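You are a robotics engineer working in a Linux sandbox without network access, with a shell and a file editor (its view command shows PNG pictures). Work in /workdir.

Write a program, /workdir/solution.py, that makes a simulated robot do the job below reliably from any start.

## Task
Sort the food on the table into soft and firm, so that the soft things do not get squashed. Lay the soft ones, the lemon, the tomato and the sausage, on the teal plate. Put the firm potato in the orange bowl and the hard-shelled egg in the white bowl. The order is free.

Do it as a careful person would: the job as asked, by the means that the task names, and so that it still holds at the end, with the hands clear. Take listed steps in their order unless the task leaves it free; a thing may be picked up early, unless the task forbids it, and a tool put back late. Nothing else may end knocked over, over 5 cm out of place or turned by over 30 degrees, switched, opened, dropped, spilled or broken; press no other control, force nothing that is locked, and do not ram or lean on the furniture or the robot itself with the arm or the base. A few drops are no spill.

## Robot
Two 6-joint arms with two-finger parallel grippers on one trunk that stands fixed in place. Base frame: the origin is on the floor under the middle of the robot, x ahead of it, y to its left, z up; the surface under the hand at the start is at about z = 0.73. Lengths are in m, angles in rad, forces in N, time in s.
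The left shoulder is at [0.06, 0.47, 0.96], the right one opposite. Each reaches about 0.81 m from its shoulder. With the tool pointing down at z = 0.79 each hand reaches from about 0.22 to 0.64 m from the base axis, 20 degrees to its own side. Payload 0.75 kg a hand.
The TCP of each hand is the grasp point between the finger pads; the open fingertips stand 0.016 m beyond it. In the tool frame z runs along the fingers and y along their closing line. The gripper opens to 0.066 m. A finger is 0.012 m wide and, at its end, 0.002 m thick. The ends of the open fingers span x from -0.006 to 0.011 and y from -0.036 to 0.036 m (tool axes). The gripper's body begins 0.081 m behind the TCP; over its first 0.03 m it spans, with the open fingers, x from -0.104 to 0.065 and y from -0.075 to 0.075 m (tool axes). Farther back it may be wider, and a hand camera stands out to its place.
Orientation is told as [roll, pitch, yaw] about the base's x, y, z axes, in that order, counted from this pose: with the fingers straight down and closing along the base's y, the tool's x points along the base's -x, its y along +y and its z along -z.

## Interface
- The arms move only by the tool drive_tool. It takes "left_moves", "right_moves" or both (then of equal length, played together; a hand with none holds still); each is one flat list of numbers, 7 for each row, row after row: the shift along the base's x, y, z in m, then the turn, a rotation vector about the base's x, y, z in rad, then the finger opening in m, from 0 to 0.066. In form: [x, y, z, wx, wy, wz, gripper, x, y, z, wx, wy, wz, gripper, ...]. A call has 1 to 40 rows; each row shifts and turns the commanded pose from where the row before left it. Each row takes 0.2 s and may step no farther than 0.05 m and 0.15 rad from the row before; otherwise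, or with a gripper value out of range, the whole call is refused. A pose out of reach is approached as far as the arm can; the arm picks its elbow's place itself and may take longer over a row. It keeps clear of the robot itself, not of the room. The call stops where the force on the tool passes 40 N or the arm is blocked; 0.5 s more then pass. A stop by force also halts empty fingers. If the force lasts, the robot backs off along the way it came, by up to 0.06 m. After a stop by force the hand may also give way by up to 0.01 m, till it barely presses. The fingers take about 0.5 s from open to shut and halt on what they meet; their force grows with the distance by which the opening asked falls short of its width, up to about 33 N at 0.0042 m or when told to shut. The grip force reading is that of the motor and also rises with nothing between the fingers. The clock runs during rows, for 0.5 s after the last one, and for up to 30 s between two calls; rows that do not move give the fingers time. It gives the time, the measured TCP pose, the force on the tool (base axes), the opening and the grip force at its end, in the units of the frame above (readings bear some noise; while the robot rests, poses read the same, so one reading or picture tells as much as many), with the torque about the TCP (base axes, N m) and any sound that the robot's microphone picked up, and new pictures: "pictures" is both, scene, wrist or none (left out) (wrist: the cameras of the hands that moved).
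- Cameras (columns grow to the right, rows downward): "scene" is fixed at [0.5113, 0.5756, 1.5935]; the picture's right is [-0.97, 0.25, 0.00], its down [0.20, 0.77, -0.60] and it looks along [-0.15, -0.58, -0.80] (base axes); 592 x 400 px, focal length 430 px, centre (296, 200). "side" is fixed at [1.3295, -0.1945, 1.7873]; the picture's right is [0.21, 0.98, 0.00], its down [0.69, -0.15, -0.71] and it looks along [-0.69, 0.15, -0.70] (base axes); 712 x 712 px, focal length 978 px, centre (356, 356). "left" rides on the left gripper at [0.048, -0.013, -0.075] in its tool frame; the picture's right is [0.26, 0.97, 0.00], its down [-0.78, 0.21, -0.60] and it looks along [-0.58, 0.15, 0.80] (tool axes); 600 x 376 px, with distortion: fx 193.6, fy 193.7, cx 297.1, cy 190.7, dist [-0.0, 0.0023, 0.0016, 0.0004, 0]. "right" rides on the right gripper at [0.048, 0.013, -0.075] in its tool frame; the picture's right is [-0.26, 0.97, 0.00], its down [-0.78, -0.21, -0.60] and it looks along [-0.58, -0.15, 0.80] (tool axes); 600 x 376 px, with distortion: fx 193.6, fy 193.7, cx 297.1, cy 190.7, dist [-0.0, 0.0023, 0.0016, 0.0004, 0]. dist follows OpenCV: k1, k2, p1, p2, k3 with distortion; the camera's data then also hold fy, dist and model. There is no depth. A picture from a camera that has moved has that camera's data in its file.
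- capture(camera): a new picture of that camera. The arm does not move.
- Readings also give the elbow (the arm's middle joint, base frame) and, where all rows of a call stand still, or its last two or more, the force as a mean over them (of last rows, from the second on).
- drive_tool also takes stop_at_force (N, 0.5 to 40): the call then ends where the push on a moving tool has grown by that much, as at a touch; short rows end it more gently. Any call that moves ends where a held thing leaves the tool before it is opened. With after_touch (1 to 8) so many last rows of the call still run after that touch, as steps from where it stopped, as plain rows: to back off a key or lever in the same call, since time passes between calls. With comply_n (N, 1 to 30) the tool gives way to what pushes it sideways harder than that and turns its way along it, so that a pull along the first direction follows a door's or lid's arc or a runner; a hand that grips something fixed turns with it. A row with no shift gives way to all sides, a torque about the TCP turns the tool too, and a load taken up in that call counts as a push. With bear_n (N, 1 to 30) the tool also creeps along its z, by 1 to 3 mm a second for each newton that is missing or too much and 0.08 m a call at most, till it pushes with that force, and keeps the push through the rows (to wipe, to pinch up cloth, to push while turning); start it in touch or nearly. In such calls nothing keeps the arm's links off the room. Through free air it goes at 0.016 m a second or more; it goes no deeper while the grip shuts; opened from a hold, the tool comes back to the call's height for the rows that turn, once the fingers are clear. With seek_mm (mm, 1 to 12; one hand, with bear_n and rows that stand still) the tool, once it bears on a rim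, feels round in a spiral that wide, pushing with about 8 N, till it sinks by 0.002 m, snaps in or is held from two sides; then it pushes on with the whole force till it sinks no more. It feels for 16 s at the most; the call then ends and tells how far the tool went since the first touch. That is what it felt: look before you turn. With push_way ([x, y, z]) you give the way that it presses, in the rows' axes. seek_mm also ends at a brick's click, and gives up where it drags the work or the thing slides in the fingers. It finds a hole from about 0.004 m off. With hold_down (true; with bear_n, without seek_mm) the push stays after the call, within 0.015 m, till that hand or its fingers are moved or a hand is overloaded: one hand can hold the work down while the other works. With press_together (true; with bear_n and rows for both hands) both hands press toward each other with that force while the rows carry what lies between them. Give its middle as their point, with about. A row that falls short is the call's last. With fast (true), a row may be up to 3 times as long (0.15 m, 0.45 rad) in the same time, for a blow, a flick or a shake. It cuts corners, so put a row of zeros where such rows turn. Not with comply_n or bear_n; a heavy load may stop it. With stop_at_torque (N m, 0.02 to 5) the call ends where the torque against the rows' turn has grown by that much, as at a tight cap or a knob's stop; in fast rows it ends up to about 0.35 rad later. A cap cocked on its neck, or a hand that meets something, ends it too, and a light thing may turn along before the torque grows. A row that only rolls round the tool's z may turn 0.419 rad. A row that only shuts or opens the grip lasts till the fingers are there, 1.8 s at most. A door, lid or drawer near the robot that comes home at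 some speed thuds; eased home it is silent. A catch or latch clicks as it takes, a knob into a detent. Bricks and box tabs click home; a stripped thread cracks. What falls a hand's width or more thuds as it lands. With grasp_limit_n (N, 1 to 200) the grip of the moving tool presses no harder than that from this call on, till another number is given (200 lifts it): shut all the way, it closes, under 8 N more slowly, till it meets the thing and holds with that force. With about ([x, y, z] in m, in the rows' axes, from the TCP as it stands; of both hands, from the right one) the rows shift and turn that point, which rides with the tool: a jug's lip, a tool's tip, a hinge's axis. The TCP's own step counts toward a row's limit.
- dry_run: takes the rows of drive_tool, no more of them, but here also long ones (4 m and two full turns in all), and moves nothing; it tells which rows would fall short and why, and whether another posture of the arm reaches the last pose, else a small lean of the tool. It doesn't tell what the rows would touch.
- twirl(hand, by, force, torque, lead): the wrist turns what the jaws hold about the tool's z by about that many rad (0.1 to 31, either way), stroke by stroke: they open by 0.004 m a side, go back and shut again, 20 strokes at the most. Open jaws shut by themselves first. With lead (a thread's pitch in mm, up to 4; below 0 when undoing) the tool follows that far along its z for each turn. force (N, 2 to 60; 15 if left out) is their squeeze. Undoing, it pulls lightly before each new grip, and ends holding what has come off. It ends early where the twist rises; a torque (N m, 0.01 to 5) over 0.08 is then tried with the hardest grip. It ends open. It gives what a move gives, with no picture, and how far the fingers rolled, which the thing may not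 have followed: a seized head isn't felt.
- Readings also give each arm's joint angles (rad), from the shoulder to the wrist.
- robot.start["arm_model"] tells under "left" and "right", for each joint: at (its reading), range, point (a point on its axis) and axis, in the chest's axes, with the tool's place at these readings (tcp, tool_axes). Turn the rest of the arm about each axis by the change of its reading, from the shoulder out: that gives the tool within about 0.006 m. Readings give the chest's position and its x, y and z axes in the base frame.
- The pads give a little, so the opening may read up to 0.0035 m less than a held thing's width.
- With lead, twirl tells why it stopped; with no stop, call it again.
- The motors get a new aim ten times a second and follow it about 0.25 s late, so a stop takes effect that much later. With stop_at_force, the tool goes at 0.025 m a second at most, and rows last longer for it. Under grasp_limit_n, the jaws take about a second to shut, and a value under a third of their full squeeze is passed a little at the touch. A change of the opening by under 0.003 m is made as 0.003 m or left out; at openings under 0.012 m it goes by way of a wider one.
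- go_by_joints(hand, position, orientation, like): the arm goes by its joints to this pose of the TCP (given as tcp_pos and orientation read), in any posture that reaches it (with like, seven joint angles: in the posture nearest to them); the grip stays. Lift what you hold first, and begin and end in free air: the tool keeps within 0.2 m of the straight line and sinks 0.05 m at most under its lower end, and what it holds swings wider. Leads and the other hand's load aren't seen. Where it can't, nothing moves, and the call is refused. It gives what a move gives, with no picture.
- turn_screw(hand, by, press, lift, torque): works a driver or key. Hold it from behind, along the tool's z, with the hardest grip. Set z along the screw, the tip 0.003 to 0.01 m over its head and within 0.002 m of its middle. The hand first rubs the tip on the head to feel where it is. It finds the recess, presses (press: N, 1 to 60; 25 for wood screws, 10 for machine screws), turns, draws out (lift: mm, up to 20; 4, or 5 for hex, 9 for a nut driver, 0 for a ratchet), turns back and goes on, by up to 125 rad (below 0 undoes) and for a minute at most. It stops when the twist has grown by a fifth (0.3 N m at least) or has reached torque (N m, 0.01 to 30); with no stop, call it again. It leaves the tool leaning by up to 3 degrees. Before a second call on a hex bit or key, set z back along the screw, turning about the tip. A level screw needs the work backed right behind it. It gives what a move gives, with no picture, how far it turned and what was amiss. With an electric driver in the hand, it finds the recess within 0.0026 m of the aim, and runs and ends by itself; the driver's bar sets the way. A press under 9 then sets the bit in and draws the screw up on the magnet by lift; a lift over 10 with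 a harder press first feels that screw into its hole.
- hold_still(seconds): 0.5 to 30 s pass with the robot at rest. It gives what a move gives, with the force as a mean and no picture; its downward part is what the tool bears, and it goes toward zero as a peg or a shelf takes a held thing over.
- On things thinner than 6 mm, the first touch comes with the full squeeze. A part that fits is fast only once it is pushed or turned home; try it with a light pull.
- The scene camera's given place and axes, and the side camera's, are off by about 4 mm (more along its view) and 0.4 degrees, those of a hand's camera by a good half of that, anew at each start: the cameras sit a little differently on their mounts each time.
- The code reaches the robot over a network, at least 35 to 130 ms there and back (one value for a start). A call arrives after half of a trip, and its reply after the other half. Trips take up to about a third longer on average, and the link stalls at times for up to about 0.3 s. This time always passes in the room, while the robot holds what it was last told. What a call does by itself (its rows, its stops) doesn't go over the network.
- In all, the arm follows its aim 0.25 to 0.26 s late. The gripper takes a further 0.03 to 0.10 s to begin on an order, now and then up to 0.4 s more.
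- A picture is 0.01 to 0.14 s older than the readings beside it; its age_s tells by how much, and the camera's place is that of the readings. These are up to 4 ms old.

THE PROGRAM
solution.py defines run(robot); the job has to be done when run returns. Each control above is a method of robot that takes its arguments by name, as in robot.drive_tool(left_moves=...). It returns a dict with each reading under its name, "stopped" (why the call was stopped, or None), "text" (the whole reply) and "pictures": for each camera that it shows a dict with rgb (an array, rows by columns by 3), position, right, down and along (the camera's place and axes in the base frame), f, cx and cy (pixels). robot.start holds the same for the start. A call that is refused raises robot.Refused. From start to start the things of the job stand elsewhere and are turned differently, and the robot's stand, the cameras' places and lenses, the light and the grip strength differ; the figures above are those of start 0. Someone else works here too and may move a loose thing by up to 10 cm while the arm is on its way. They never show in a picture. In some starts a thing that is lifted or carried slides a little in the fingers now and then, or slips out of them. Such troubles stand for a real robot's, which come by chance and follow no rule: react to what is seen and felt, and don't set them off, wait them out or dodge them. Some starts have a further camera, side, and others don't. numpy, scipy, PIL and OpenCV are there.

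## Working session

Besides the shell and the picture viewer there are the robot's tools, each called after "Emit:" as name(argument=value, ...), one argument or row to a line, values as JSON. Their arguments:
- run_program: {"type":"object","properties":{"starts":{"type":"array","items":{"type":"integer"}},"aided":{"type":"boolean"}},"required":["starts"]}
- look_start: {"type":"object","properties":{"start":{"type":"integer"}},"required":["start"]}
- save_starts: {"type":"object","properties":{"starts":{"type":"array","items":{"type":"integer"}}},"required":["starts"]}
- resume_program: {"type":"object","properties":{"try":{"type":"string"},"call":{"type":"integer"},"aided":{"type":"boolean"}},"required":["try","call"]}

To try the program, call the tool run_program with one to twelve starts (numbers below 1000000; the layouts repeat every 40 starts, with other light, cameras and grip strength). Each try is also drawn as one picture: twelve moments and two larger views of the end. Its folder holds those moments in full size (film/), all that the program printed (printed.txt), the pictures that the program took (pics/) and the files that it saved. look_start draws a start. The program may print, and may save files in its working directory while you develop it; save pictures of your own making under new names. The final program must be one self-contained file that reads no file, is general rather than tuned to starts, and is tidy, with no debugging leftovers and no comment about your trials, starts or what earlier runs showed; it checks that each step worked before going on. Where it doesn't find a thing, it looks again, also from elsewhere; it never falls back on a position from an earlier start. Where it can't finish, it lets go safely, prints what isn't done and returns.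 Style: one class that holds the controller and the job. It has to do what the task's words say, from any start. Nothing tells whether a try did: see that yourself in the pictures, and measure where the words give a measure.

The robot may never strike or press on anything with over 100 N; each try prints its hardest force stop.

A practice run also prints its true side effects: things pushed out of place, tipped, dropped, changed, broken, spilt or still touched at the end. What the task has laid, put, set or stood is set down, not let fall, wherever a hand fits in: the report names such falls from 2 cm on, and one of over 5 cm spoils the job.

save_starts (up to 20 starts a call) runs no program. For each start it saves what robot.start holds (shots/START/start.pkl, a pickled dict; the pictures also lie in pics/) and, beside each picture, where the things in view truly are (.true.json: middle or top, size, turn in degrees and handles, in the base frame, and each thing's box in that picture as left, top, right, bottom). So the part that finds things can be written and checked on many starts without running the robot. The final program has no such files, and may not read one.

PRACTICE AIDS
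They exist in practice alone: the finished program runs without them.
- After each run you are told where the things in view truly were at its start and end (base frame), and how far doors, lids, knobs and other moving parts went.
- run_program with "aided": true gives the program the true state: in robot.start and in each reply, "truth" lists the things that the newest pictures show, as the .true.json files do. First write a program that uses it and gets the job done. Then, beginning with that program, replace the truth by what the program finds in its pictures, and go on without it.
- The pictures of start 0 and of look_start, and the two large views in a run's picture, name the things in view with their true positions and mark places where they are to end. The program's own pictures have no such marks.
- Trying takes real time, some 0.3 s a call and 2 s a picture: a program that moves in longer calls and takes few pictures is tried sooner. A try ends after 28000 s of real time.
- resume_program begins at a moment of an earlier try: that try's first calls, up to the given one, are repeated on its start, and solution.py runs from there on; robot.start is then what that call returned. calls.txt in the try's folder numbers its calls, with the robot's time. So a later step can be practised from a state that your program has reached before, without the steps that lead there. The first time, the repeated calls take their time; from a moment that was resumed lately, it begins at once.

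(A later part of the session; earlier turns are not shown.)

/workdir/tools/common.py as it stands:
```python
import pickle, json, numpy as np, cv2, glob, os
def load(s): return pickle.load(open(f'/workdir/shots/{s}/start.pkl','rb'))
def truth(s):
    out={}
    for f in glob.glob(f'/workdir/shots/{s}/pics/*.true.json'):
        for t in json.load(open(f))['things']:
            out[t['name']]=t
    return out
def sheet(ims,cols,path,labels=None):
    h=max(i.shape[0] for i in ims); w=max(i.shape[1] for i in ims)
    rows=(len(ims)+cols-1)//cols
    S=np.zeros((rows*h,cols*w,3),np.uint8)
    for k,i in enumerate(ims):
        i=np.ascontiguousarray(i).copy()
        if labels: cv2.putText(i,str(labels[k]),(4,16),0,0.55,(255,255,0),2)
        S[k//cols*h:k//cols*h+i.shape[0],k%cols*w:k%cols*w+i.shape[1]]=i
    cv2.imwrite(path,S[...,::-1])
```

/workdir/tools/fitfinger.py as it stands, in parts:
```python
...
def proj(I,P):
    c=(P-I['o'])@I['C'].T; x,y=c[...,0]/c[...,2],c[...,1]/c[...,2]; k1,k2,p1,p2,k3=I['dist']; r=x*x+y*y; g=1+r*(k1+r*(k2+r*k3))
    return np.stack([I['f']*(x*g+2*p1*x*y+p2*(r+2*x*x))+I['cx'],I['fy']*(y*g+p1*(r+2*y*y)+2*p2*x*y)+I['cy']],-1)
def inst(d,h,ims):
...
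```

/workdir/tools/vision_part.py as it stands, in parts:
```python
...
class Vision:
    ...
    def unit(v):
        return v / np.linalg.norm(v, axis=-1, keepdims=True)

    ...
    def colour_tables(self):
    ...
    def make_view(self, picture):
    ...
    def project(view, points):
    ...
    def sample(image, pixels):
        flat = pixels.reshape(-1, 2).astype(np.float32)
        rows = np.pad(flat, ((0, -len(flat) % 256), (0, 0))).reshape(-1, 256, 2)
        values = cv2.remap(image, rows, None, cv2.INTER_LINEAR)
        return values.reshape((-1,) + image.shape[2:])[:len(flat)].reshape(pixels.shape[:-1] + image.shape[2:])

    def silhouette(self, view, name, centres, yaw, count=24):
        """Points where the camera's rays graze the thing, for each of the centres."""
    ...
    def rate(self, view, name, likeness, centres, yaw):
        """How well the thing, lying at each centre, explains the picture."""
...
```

View /workdir/view/a.png

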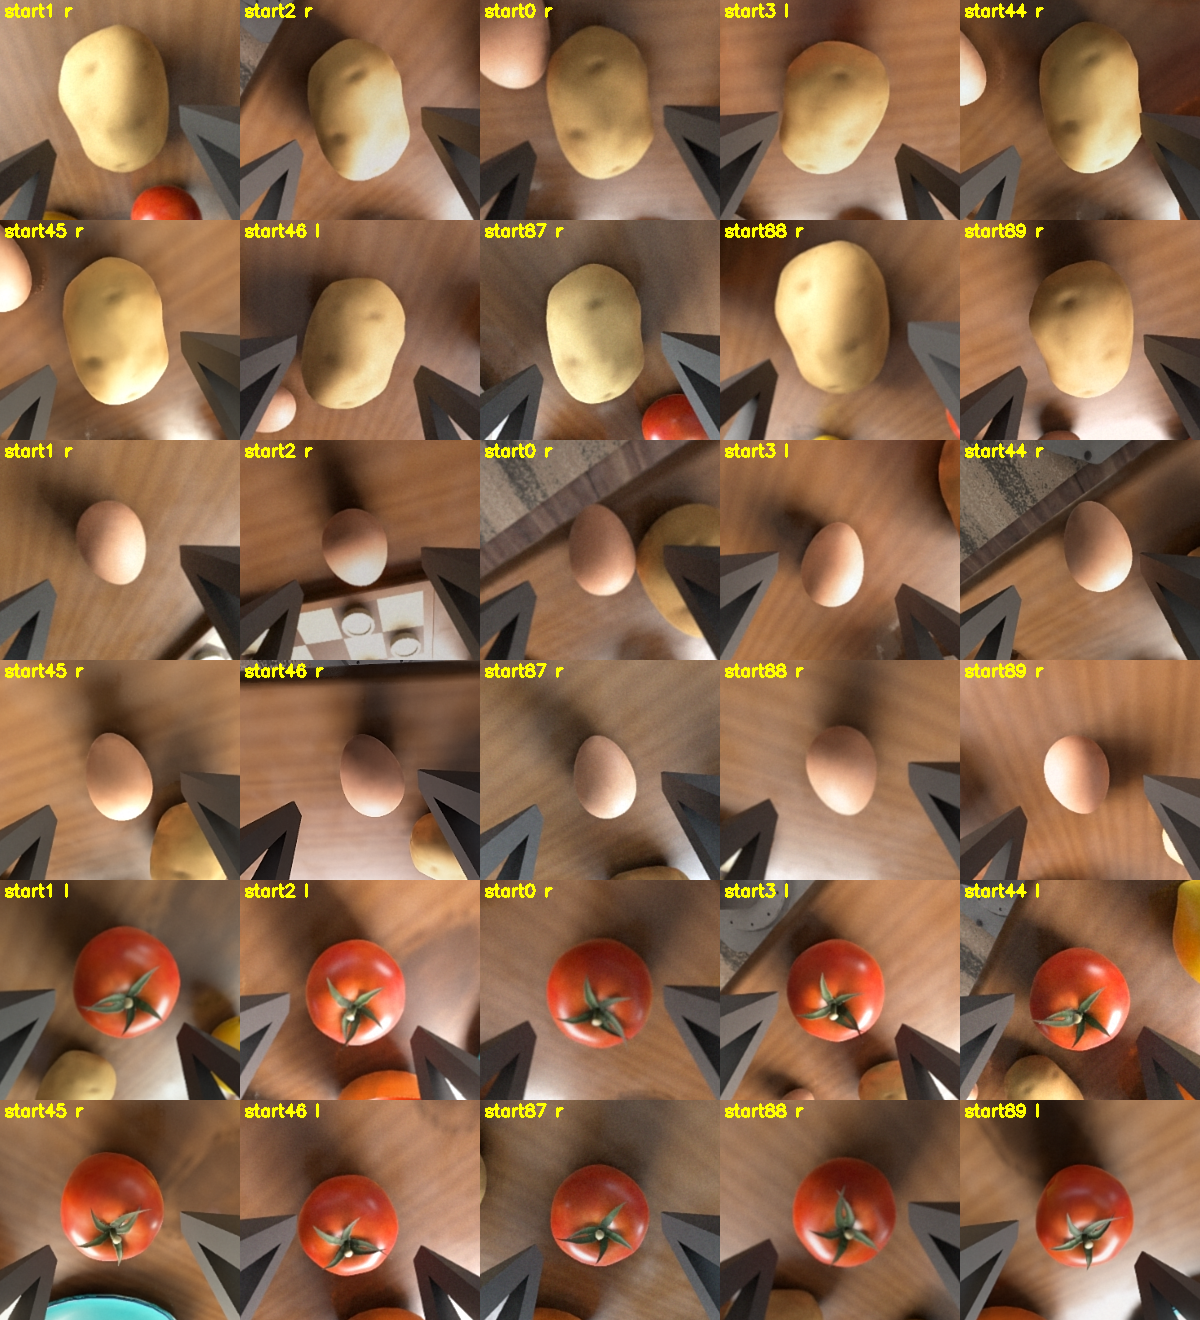

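```bash
cd /workdir; sed -i "s/+I\['cx'\]/+I['cx']-.5/; s/+I\['cy'\]/+I['cy']-.5/" tools/fitfinger.py; (time python3 tools/fitfinger.py) 2>&1 | tail -14
cat > tools/track.py <<'E'
import sys; sys.path.insert(0,'/workdir/tools')
from common import *; from vision_part import *
DOWN=np.diag([-1.,1,-1])
def turn(v): return Rotation.from_rotvec(v).as_matrix()
class Tr(Vision):
    def wrist_view(self,reply,h,delta):
        v=self.make_view(reply['pictures'][h]); v.tcp=np.array(reply[h+'_tcp_pos']); v.tool=Rotation.from_euler('xyz',reply[h+'_orientation']).as_matrix()@DOWN
        v.mount=v.tool.T@(v.eye-v.tcp)+delta; v.aim=v.axes@v.tool; self.skewed(v,np.zeros(3)); return v
    def skewed(self,v,skew):
        R=v.tool@turn(skew); v.eye=v.tcp+R@v.mount; v.axes=v.aim@R.T; return v
    def normals(self,rim):
        along=np.roll(rim,-1,-2)-np.roll(rim,1,-2); n=self.unit(along[...,::-1]*[1,-1]+1e-9)
        return n*np.sign((n*(rim-rim.mean(-2,keepdims=True))).sum(-1,keepdims=True))
    def trace(self,v,name,centre,yaw,reach):
        pts=self.silhouette(v,name,centre,yaw,72); rim=self.project(v,pts); n=self.normals(rim)
        scale=v.focal[0]/np.maximum((pts-v.eye)@v.axes[2],.03)
        k=np.linspace(-1,1,41); px=rim[:,None]+(reach*scale[:,None]*k)[...,None]*n[:,None]
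        a,b=px-n[:,None],px+n[:,None]
        like=self.tables[name][v.code]
        step=np.linalg.norm(self.sample(v.lab,a)-self.sample(v.lab,b),axis=-1)
        free=self.sample(v.free,px)>.99
        gain=np.sqrt(step)*free*(1+.5*(self.sample(like,px-3*n[:,None])-self.sample(like,px+3*n[:,None])))
        gain=gain-.5*k**2
        bend=((k[:,None]-k)*reach/.0012)**2*.5
        total=np.zeros(len(k)); back=[]
        for g in np.concatenate([gain]*3):
            t=total-bend; back.append(t.argmax(1)); total=t.max(1)+g
        j=total.argmax(); path=[]
        for bk in back[::-1]: path.append(j); j=bk[j]
        path=np.array(path[::-1][72:144]); i=np.arange(72)
        w=np.minimum(step[i,path]/10,1)*(free.mean(1)>.8)
        return px[i,path],n,w,k[path]*reach,scale
E
cat > /tmp/t1.py <<'E'
import sys; sys.path.insert(0,'/workdir/tools')
from track import *
np.set_printoptions(precision=1,suppress=True,linewidth=200)
V=Tr(); V.tables=V.colour_tables(); DL=pickle.load(open('tools/dl.pkl','rb'))
TN={'plate':'teal melamine plate','orange bowl':'orange melamine bowl','white bowl':'white melamine bowl'}
def axis(t):
    if 'corners' not in t: return np.radians(t['yaw'])+(np.pi/2 if t['name']=='egg' else 0)
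    c=np.array(t['corners']); d=max([c[2]-c[0],c[3]-c[1]],key=np.linalg.norm); return np.arctan2(d[1],d[0])
ims=[];lab=[];keep=[]
for name in sys.argv[1].split(','):
  for f in sorted(glob.glob('runs/0[01][07]_start*/log.pkl')):
    L=pickle.load(open(f,'rb')); s=int(f.split('start')[1].split('/')[0])
    for h in('left','right'):
        x=[r for t,hh,r in L[2:] if t==TN.get(name,name) and hh==h]
        if not x: continue
        T=[t for t in L[0][2]['truth'] if t['name']==TN.get(name,name)][0]; c0=np.array(T['centre']); c0[2]=TABLE+KINDS[name]['height']; y0=axis(T)
        p=np.r_[c0,y0,0,0,0]; seen=[]
        for r in x:
            v=V.wrist_view(r,h,DL[s,h]); V.skewed(v,p[4:])
            g=np.stack(np.meshgrid(*[np.arange(-.04,.0401,.002)]*2,[0],indexing='ij'),-1)[:,:,0]*(1 if not seen else .3)+p[:3]
            sc=V.rate(v,name,V.tables[name][v.code],g.reshape(-1,3),p[3]); p[:3]=g.reshape(-1,3)[sc.argmax()]
            seen.append(None)
            for reach in(.009,.005):
                V.skewed(v,p[4:]); seen[-1]=(v,)+V.trace(v,name,p[:3],p[3],reach)
                def res(p):
                    o=[((V.project(V.skewed(v,p[4:]),V.silhouette(v,name,p[:3],p[3],72))-e)*n).sum(1)*w/sc/.001 for v,e,n,w,_,sc in seen]
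                    return np.concatenate(o+[p[4:]/.03,[(p[2]-c0[2])/.005,(p[3]-y0)/.3]])
                q=least_squares(res,p,loss='soft_l1',x_scale=[.001]*3+[.03]*4); p=q.x
        print(name,s,h[0],'dc',(p[:3]-c0)*1000,'dyaw %.1f'%np.degrees(p[3]-y0),'skew',np.degrees(p[4:]),'res',np.median(np.abs(q.fun)).round(2),'tilt %.0f'%np.degrees(np.arccos(-v.tool[2,2])))
        keep.append((name,s,h,p,[(V.skewed(a[0],p[4:]).eye,a[0].axes,a[0].focal,a[0].middle,a[1],a[3]) for a in seen],y0))
        im=cv2.resize(v.rgb,None,fx=1.5,fy=1.5)
        for u,w in zip(*seen[-1][1:4:2]): cv2.circle(im,tuple(((u+.5)*1.5-.5).round().astype(int)),1,(0,255,0) if w>.5 else (255,0,0),-1)
        for u in V.project(V.skewed(v,p[4:]),V.silhouette(v,name,p[:3],p[3],72)): cv2.circle(im,tuple(((u+.5)*1.5-.5).round().astype(int)),0,(0,0,255),-1)
        ims.append(im[40:340,300:600] if name not in TN else cv2.resize(im,None,fx=.55,fy=.55)); lab.append(f'{s}{h[0]}')
sheet(ims,int(sys.argv[2]),'view/a.png',lab); pickle.dump(keep,open('/tmp/keep.pkl','wb'))
E
python3 /tmp/t1.py potato,tomato 5
```

```text
4 [[-0.025, 0.0394, -0.05], [-0.0036, 0.0337, 0.01], [-0.002, 0.033, 0.0156], [0.004, 0.033, 0.0156], [0.0092, 0.0366, 0.012], [0.0156, 0.051, -0.02]] res 0.3 mean [ 0.0002 -0.     -0.0001 -0.0002 -0.      0.0001] std [0.0023 0.0017 0.0024]
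5 [[-0.025, 0.0394, -0.05], [-0.0036, 0.0336, 0.01], [-0.002, 0.033, 0.0156], [0.004, 0.033, 0.0156], [0.0092, 0.0368, 0.012], [0.0155, 0.051, -0.02]] res 0.27 mean [ 0.0002 -0.     -0.0001 -0.0002 -0.      0.0001] std [0.0023 0.0017 0.0024]
6 [[-0.025, 0.0394, -0.05], [-0.0036, 0.0336, 0.01], [-0.002, 0.033, 0.0155], [0.004, 0.033, 0.0155], [0.0092, 0.0367, 0.012], [0.0155, 0.0511, -0.02]] res 0.26 mean [ 0.0002 -0.     -0.     -0.0001 -0.      0.0001] std [0.0023 0.0017 0.0023]
[ 0.   0.  -0.2 -0.2 -0.2 -0.1  0.   0.  -0.  -0.2 -0.2 -0.2 -0.2 -0.2  0.5  0.   0.   0.  -0.   0.   0.   0.   0.   0.   0.2  0.   0.   0.   0.   0.   0.   0.   0.1  0.3  0.3  0.3  0.3  0.2  0.
 -0.   0.   0.   0.   0.   0.2  0.2  0.2 -0.5  0.   0.   0.   0.  -0.5 -0.5 -0.5 -0.5 -0.5 -0.5 -0.5 -0.5 -0.5 -0.5 -0.5 -0.5 -0.5 -0.5]
[ 0.2  0.   0.   0.   0.5  0.5  0.5  0.3  0.2  0.2  0.2  0.  -0.  -0.   0.5 -0.  -0.2 -0.1 -0.  -0.3 -0.3 -0.3 -0.5 -0.5 -0.3 -0.5 -0.5 -0.4 -0.5 -0.3 -0.5 -0.5 -0.5 -0.   0.   0.  -0.2 -0.2 -0.2
 -0.2 -0.2 -0.2 -0.3 -0.3 -0.2 -0.2 -0.2 -1.   0.   0.1  0.   0.   0.1  0.   0.   0.   0.   0.   0.   0.   0.   0.3  0.1  0.   0.1  0.2]
corr [np.float64(-0.4784186543172964), np.float64(-0.4890742276080789), np.float64(-0.09417835163695197)]
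[0.0005 0.0004 0.0002]
L [-0. -0. -0.] R [-0.  0.  0.]

real	0m17.099s
user	0m18.495s
sys	0m2.096s
potato 1 r dc [ 1.5 -1.3  4.1] dyaw -2.5 skew [2.  1.  0.2] res 0.8 tilt 0
potato 2 r dc [ 0.4 -1.   6.8] dyaw -4.0 skew [-0.8  1.1 -0.1] res 0.7 tilt 0
potato 0 r dc [-0.8  2.2  6.2] dyaw -7.1 skew [ 0.7 -0.1  0.3] res 0.73 tilt 0
potato 3 l dc [-5.  -2.7  2.7] dyaw -8.4 skew [ 0.2  1.  -0.1] res 0.78 tilt 0
potato 44 r dc [-4.7  6.3  6.1] dyaw -6.8 skew [ 2.3  2.3 -0.1] res 0.68 tilt 0
potato 45 r dc [-0.8  0.2  6.9] dyaw -8.3 skew [-0.5  0.   0. ] res 0.76 tilt 0
potato 46 l dc [-4.8 -3.3  7. ] dyaw -4.2 skew [ 0.1  1.8 -0.3] res 0.7 tilt 1
potato 87 r dc [-2.4 -0.1  6.5] dyaw -11.0 skew [-1.2 -1.5 -0.3] res 0.77 tilt 0
potato 88 r dc [ 3.4 -2.7  2.9] dyaw -8.8 skew [-0.7  1.3  2.7] res 0.8 tilt 11
potato 89 r dc [-3.4 -1.2  0.9] dyaw -7.4 skew [-0.7  1.8 -0.2] res 0.77 tilt 1
tomato 1 l dc [2.6 9.4 8.1] dyaw -3.7 skew [-3.4 -1.4  2.7] res 0.37 tilt 0
tomato 2 l dc [-1.1  1.8  5.3] dyaw -1.2 skew [ 0.9 -0.6 -0. ] res 0.3 tilt 0
tomato 0 l dc [-6.4  3.4  7.1] dyaw -4.8 skew [-0.5  2.6  1.6] res 0.64 tilt 21
tomato 0 r dc [-0.7  1.4  4.9] dyaw 1.5 skew [0.9 0.7 0. ] res 0.29 tilt 0
tomato 3 l dc [-2.7 -1.6  6.3] dyaw -1.4 skew [-0.   0.6  0.3] res 0.26 tilt 0
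tomato 44 l dc [-1.2  2.5  3.7] dyaw -0.0 skew [2.  1.3 0.4] res 0.36 tilt 0
tomato 45 l dc [-7.9 -7.2  6.1] dyaw 10.2 skew [3.2 3.  0. ] res 0.59 tilt 16
tomato 45 r dc [ 1.3 -2.8  6.5] dyaw -13.0 skew [ 1.1 -2.  -5.1] res 0.59 tilt 6
tomato 46 l dc [-4.2 -2.8  6.8] dyaw -0.1 skew [-0.8  1.8 -0.2] res 0.28 tilt 1
tomato 87 l dc [-8.7  1.6  6.1] dyaw -10.6 skew [ 0.1  1.6 -2. ] res 0.45 tilt 36
tomato 87 r dc [-3.3 -0.   5.4] dyaw -0.9 skew [-2.2 -0.1  0.1] res 0.27 tilt 0
tomato 88 l dc [2.4 4.2 6.7] dyaw -0.2 skew [ 3.2 -2.1 -0.2] res 0.45 tilt 3
tomato 88 r dc [-2.1  0.5  5.1] dyaw 1.2 skew [ 0.4  1.6 -0.2] res 0.27 tilt 0
tomato 89 l dc [-0.4  3.7  3.9] dyaw 1.8 skew [ 0.5 -1.7  0.3] res 0.77 tilt 0
```

View /workdir/view/a.png

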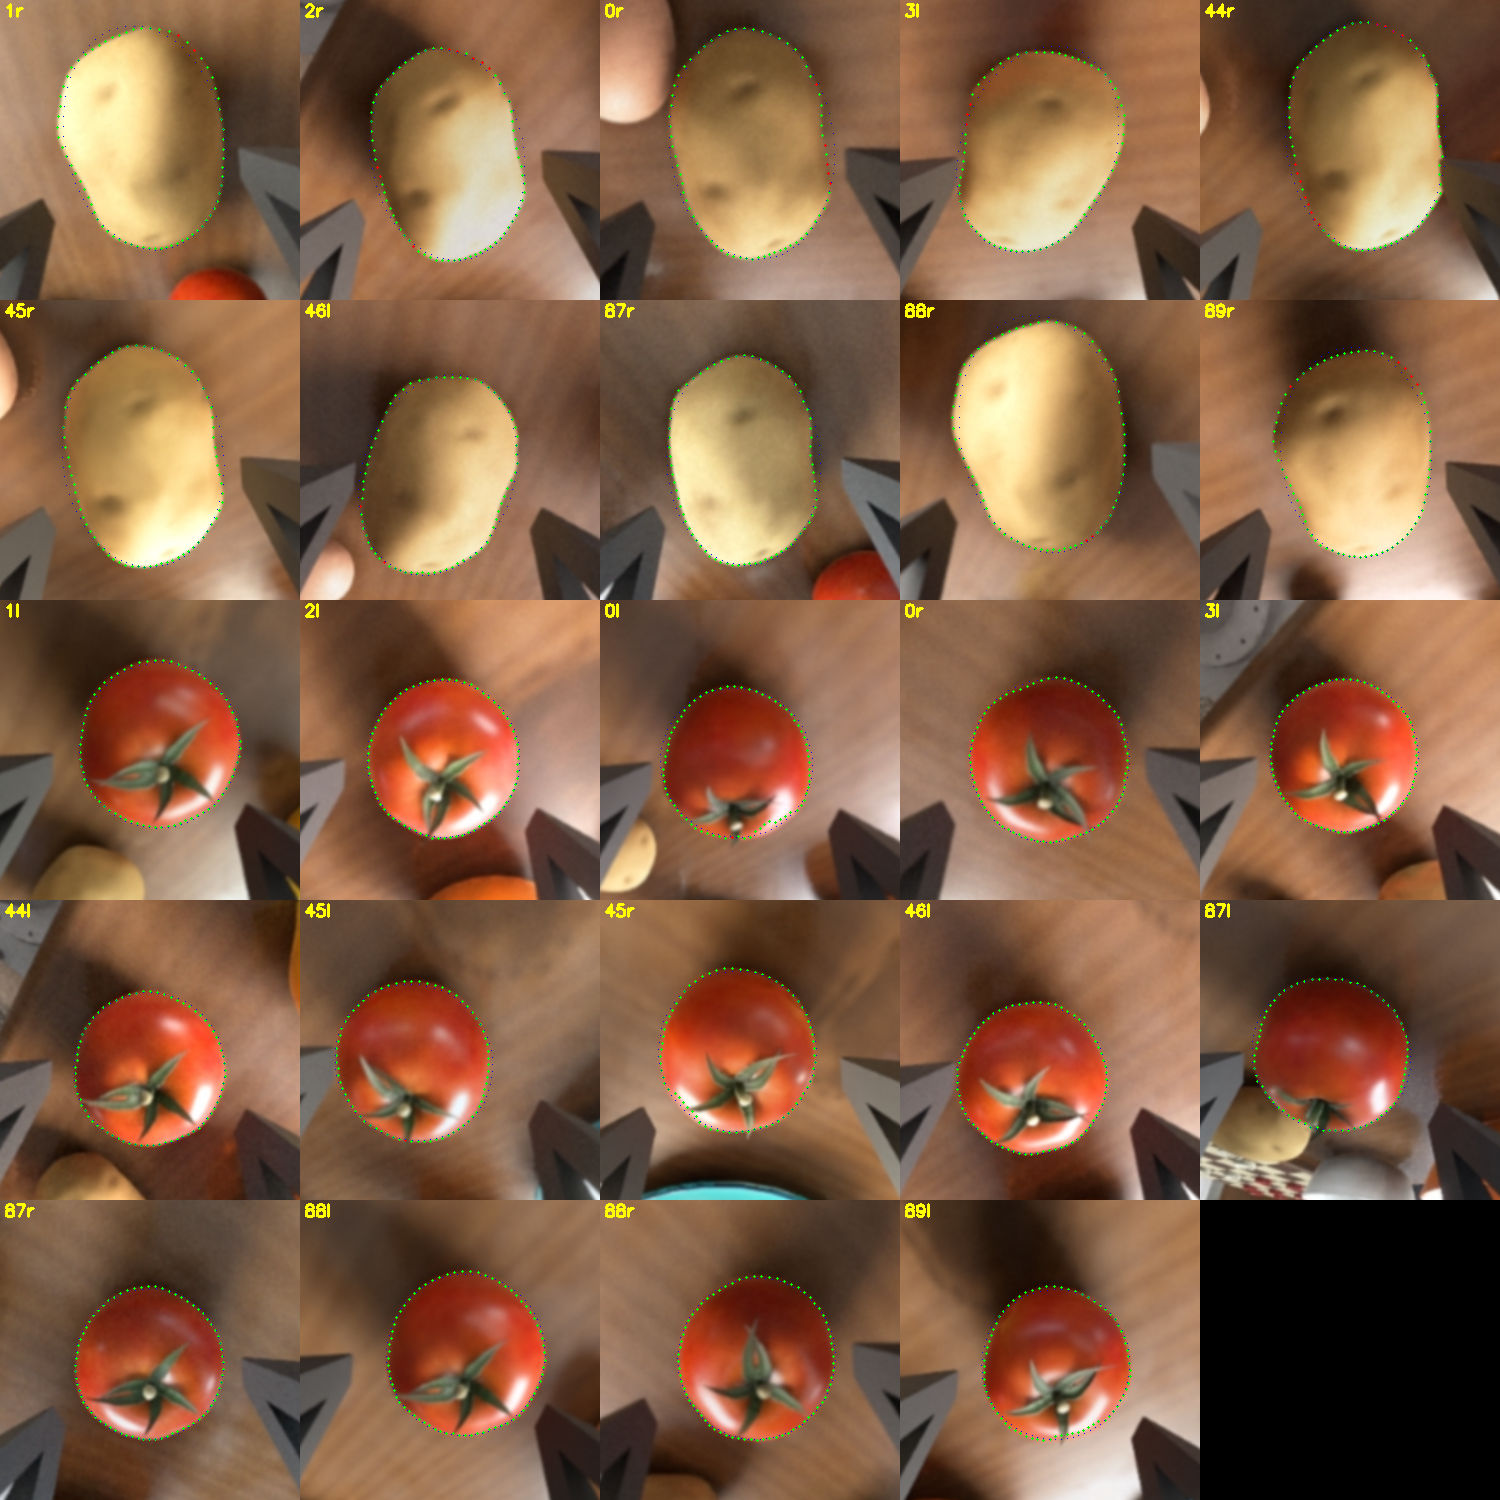

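```bash
cd /workdir; python3 /tmp/t1.py lemon,egg,sausage 6 | cut -c1-110
```

```text
lemon 1 l dc [2.5 6.5 5.3] dyaw 1.0 skew [-2.6 -2.5  0.2] res 0.31 tilt 0
lemon 2 l dc [1.  1.6 1.3] dyaw 0.8 skew [ 0.8 -0.6 -0.1] res 0.31 tilt 0
lemon 0 l dc [-2.3  0.9  2.4] dyaw -2.3 skew [-0.2  2.4 -0. ] res 0.39 tilt 0
lemon 3 l dc [-0.3 -0.2  2.3] dyaw -1.2 skew [0.2 0.4 0.1] res 0.42 tilt 0
lemon 44 l dc [-1.4 -1.6  1. ] dyaw 0.2 skew [0.7 2.1 0.1] res 0.37 tilt 0
lemon 45 l dc [-3.5 -8.8 -0.2] dyaw -6.1 skew [ 5.4 -2.  -0.2] res 0.47 tilt 0
lemon 46 l dc [-2.8 -2.6  1.3] dyaw 1.2 skew [1.4 0.9 0.2] res 0.45 tilt 0
lemon 87 l dc [-2.5 -3.5  2.5] dyaw -4.1 skew [-0.9  1.  -0.1] res 0.38 tilt 0
lemon 88 l dc [0.9 1.8 3.1] dyaw -5.7 skew [ 2.7 -3.4 -0.1] res 0.29 tilt 0
lemon 89 l dc [3.5 4.  1.1] dyaw 2.0 skew [-1.4 -0.6  0.1] res 0.4 tilt 0
egg 1 r dc [-1.4  0.3 -4.7] dyaw 7.4 skew [-0.2 -2.4 -0.1] res 0.51 tilt 0
egg 2 r dc [ 0.6 -2.5 -7.5] dyaw 6.3 skew [-0.9 -0.4 -0.3] res 0.45 tilt 1
egg 0 r dc [ 1.4 -0.7  1.2] dyaw -0.4 skew [ 1.2 -0.9 -0.8] res 0.48 tilt 0
egg 3 l dc [-2.5 -3.9  1.7] dyaw 5.4 skew [ 0.3  0.3 -0. ] res 0.42 tilt 1
egg 44 r dc [-3.6  7.4  0.7] dyaw 6.1 skew [1.8 1.7 0. ] res 0.52 tilt 1
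egg 45 r dc [ 0.  -1.6  2.9] dyaw 5.8 skew [-0.3 -0.5  0.1] res 0.45 tilt 1
egg 46 r dc [-2.2  5.4 -2.1] dyaw 7.5 skew [-0.6  2.6  0.1] res 0.42 tilt 1
egg 87 r dc [1.  1.1 0.3] dyaw 1.7 skew [-1.4  1.6 -0.3] res 0.5 tilt 1
egg 88 r dc [-1.1  0.3 -1.5] dyaw 0.7 skew [ 1.   0.9 -0. ] res 0.46 tilt 0
egg 89 r dc [ 3.2 -0.2 -4.8] dyaw 9.7 skew [-0.5 -1.4  0.2] res 0.46 tilt 0
sausage 1 l dc [-0.3  6.1  9. ] dyaw 6.8 skew [-4.5 -4.5  0.2] res 0.69 tilt 0
sausage 2 l dc [ 0.3 -0.2  2.1] dyaw 6.4 skew [ 1.  -1.   0.2] res 0.76 tilt 0
sausage 0 l dc [-2.1 -1.2  2.4] dyaw 4.2 skew [ 0.8  1.7 -0. ] res 0.71 tilt 0
sausage 3 l dc [-2.  -2.9  0.6] dyaw 8.8 skew [ 1.7  0.6 -1.5] res 1.07 tilt 1
sausage 44 l dc [-7.1 -8.5 10.2] dyaw -5.1 skew [ 0.2  4.1 -0.2] res 0.67 tilt 0
sausage 45 l dc [ -6.4 -11.3   2.2] dyaw 0.3 skew [-1.5  5.5 -0.2] res 0.63 tilt 1
sausage 46 l dc [ 1.4 -2.5  0.1] dyaw 4.9 skew [-1.3  1.2  1.6] res 0.56 tilt 0
sausage 87 l dc [-1.8 -4.9  3.3] dyaw 3.3 skew [ 0.7 -1.1  0.1] res 0.83 tilt 0
sausage 88 l dc [-5.5 -6.7 -3.9] dyaw -8.7 skew [ 1.3 10.2 -2.3] res 1.2 tilt 0
sausage 89 l dc [1.1 3.  3.1] dyaw 7.2 skew [ 1.8 -2.2  0.2] res 0.64 tilt 0
```

View /workdir/view/a.png

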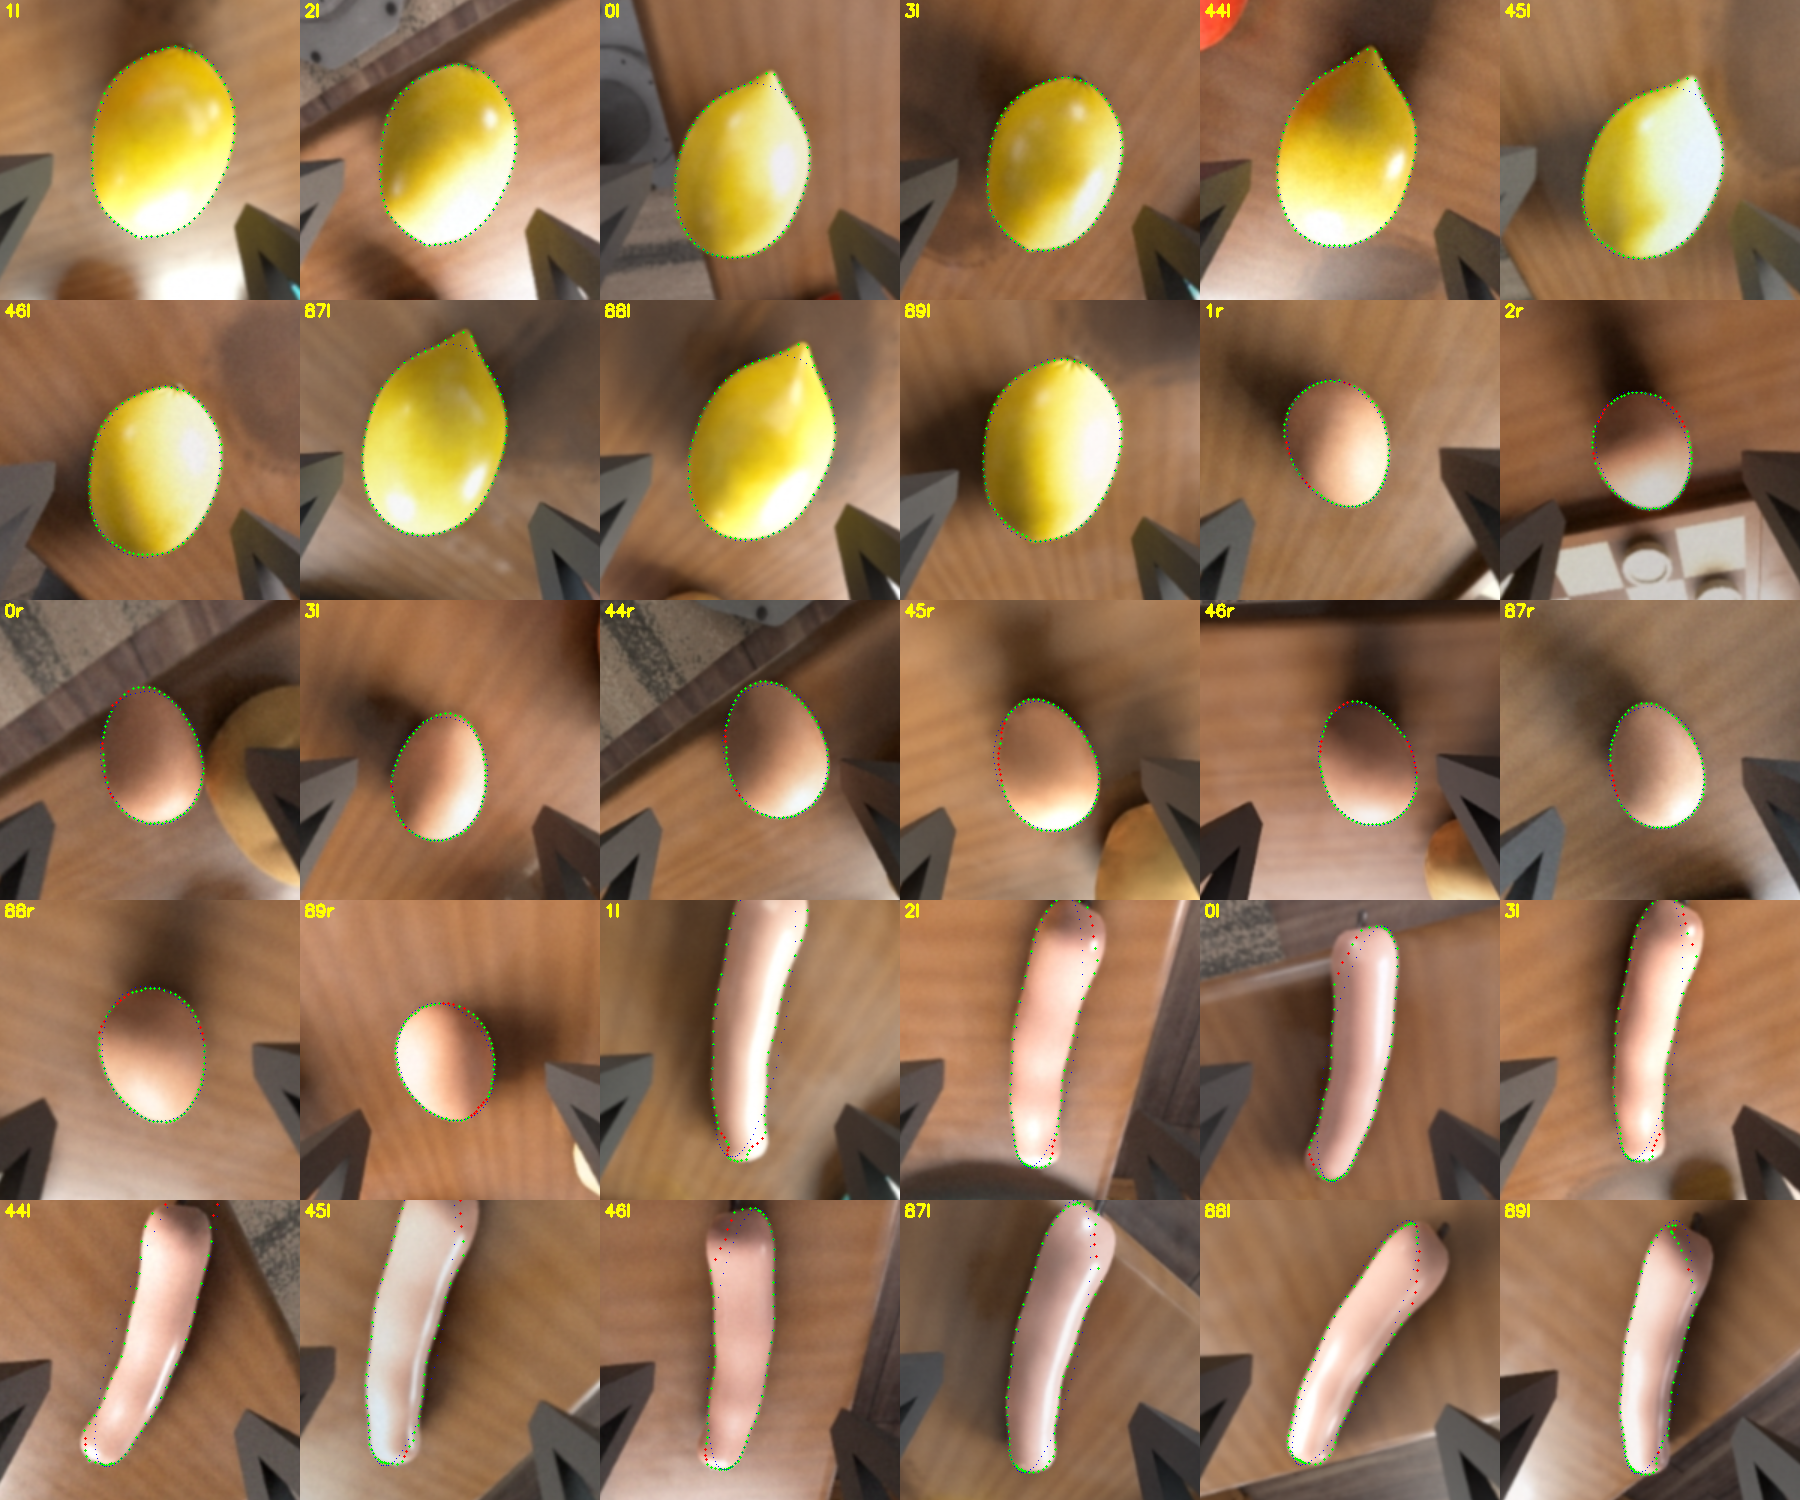

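```bash
cd /workdir; python3 /tmp/t1.py potato,tomato,lemon,egg 6 >/dev/null; cat > /tmp/t2.py <<'E'
import sys; sys.path.insert(0,'/workdir/tools')
from track import *
import matplotlib; matplotlib.use('Agg'); import matplotlib.pyplot as plt
keep=pickle.load(open('/tmp/keep.pkl','rb'))
fig,ax=plt.subplots(2,2,figsize=(13,11))
for a,name in zip(ax.ravel(),('potato','tomato','lemon','egg')):
    for n,s,h,p,seen,y0 in keep:
        if n!=name: continue
        for eye,axes,f,m,e,w in seen[:1]:
            ray=np.c_[(e-m)/f,np.ones(len(e))]@axes; ray/=np.linalg.norm(ray,axis=1)[:,None]
            c=p[:3].copy(); c[2]=TABLE+KINDS[n]['height']+.001 if 0 else c[2]
            q=eye+ray*((c-eye)@ray.T)[:,None]-c
            q=q@turn([0,0,p[3] if n!='tomato' else y0])
            a.plot(q[:,0]*1000,q[:,1]*1000,'-',lw=.6)
    a.set_aspect(1); a.grid(); a.set_title(name)
plt.tight_layout(); plt.savefig('view/a.png',dpi=80)
E
python3 /tmp/t2.py
```

```text
Traceback (most recent call last):
  File "/tmp/t2.py", line 3, in <module>
    import matplotlib; matplotlib.use('Agg'); import matplotlib.pyplot as plt
    ^^^^^^^^^^^^^^^^^
ModuleNotFoundError: No module named 'matplotlib'
```

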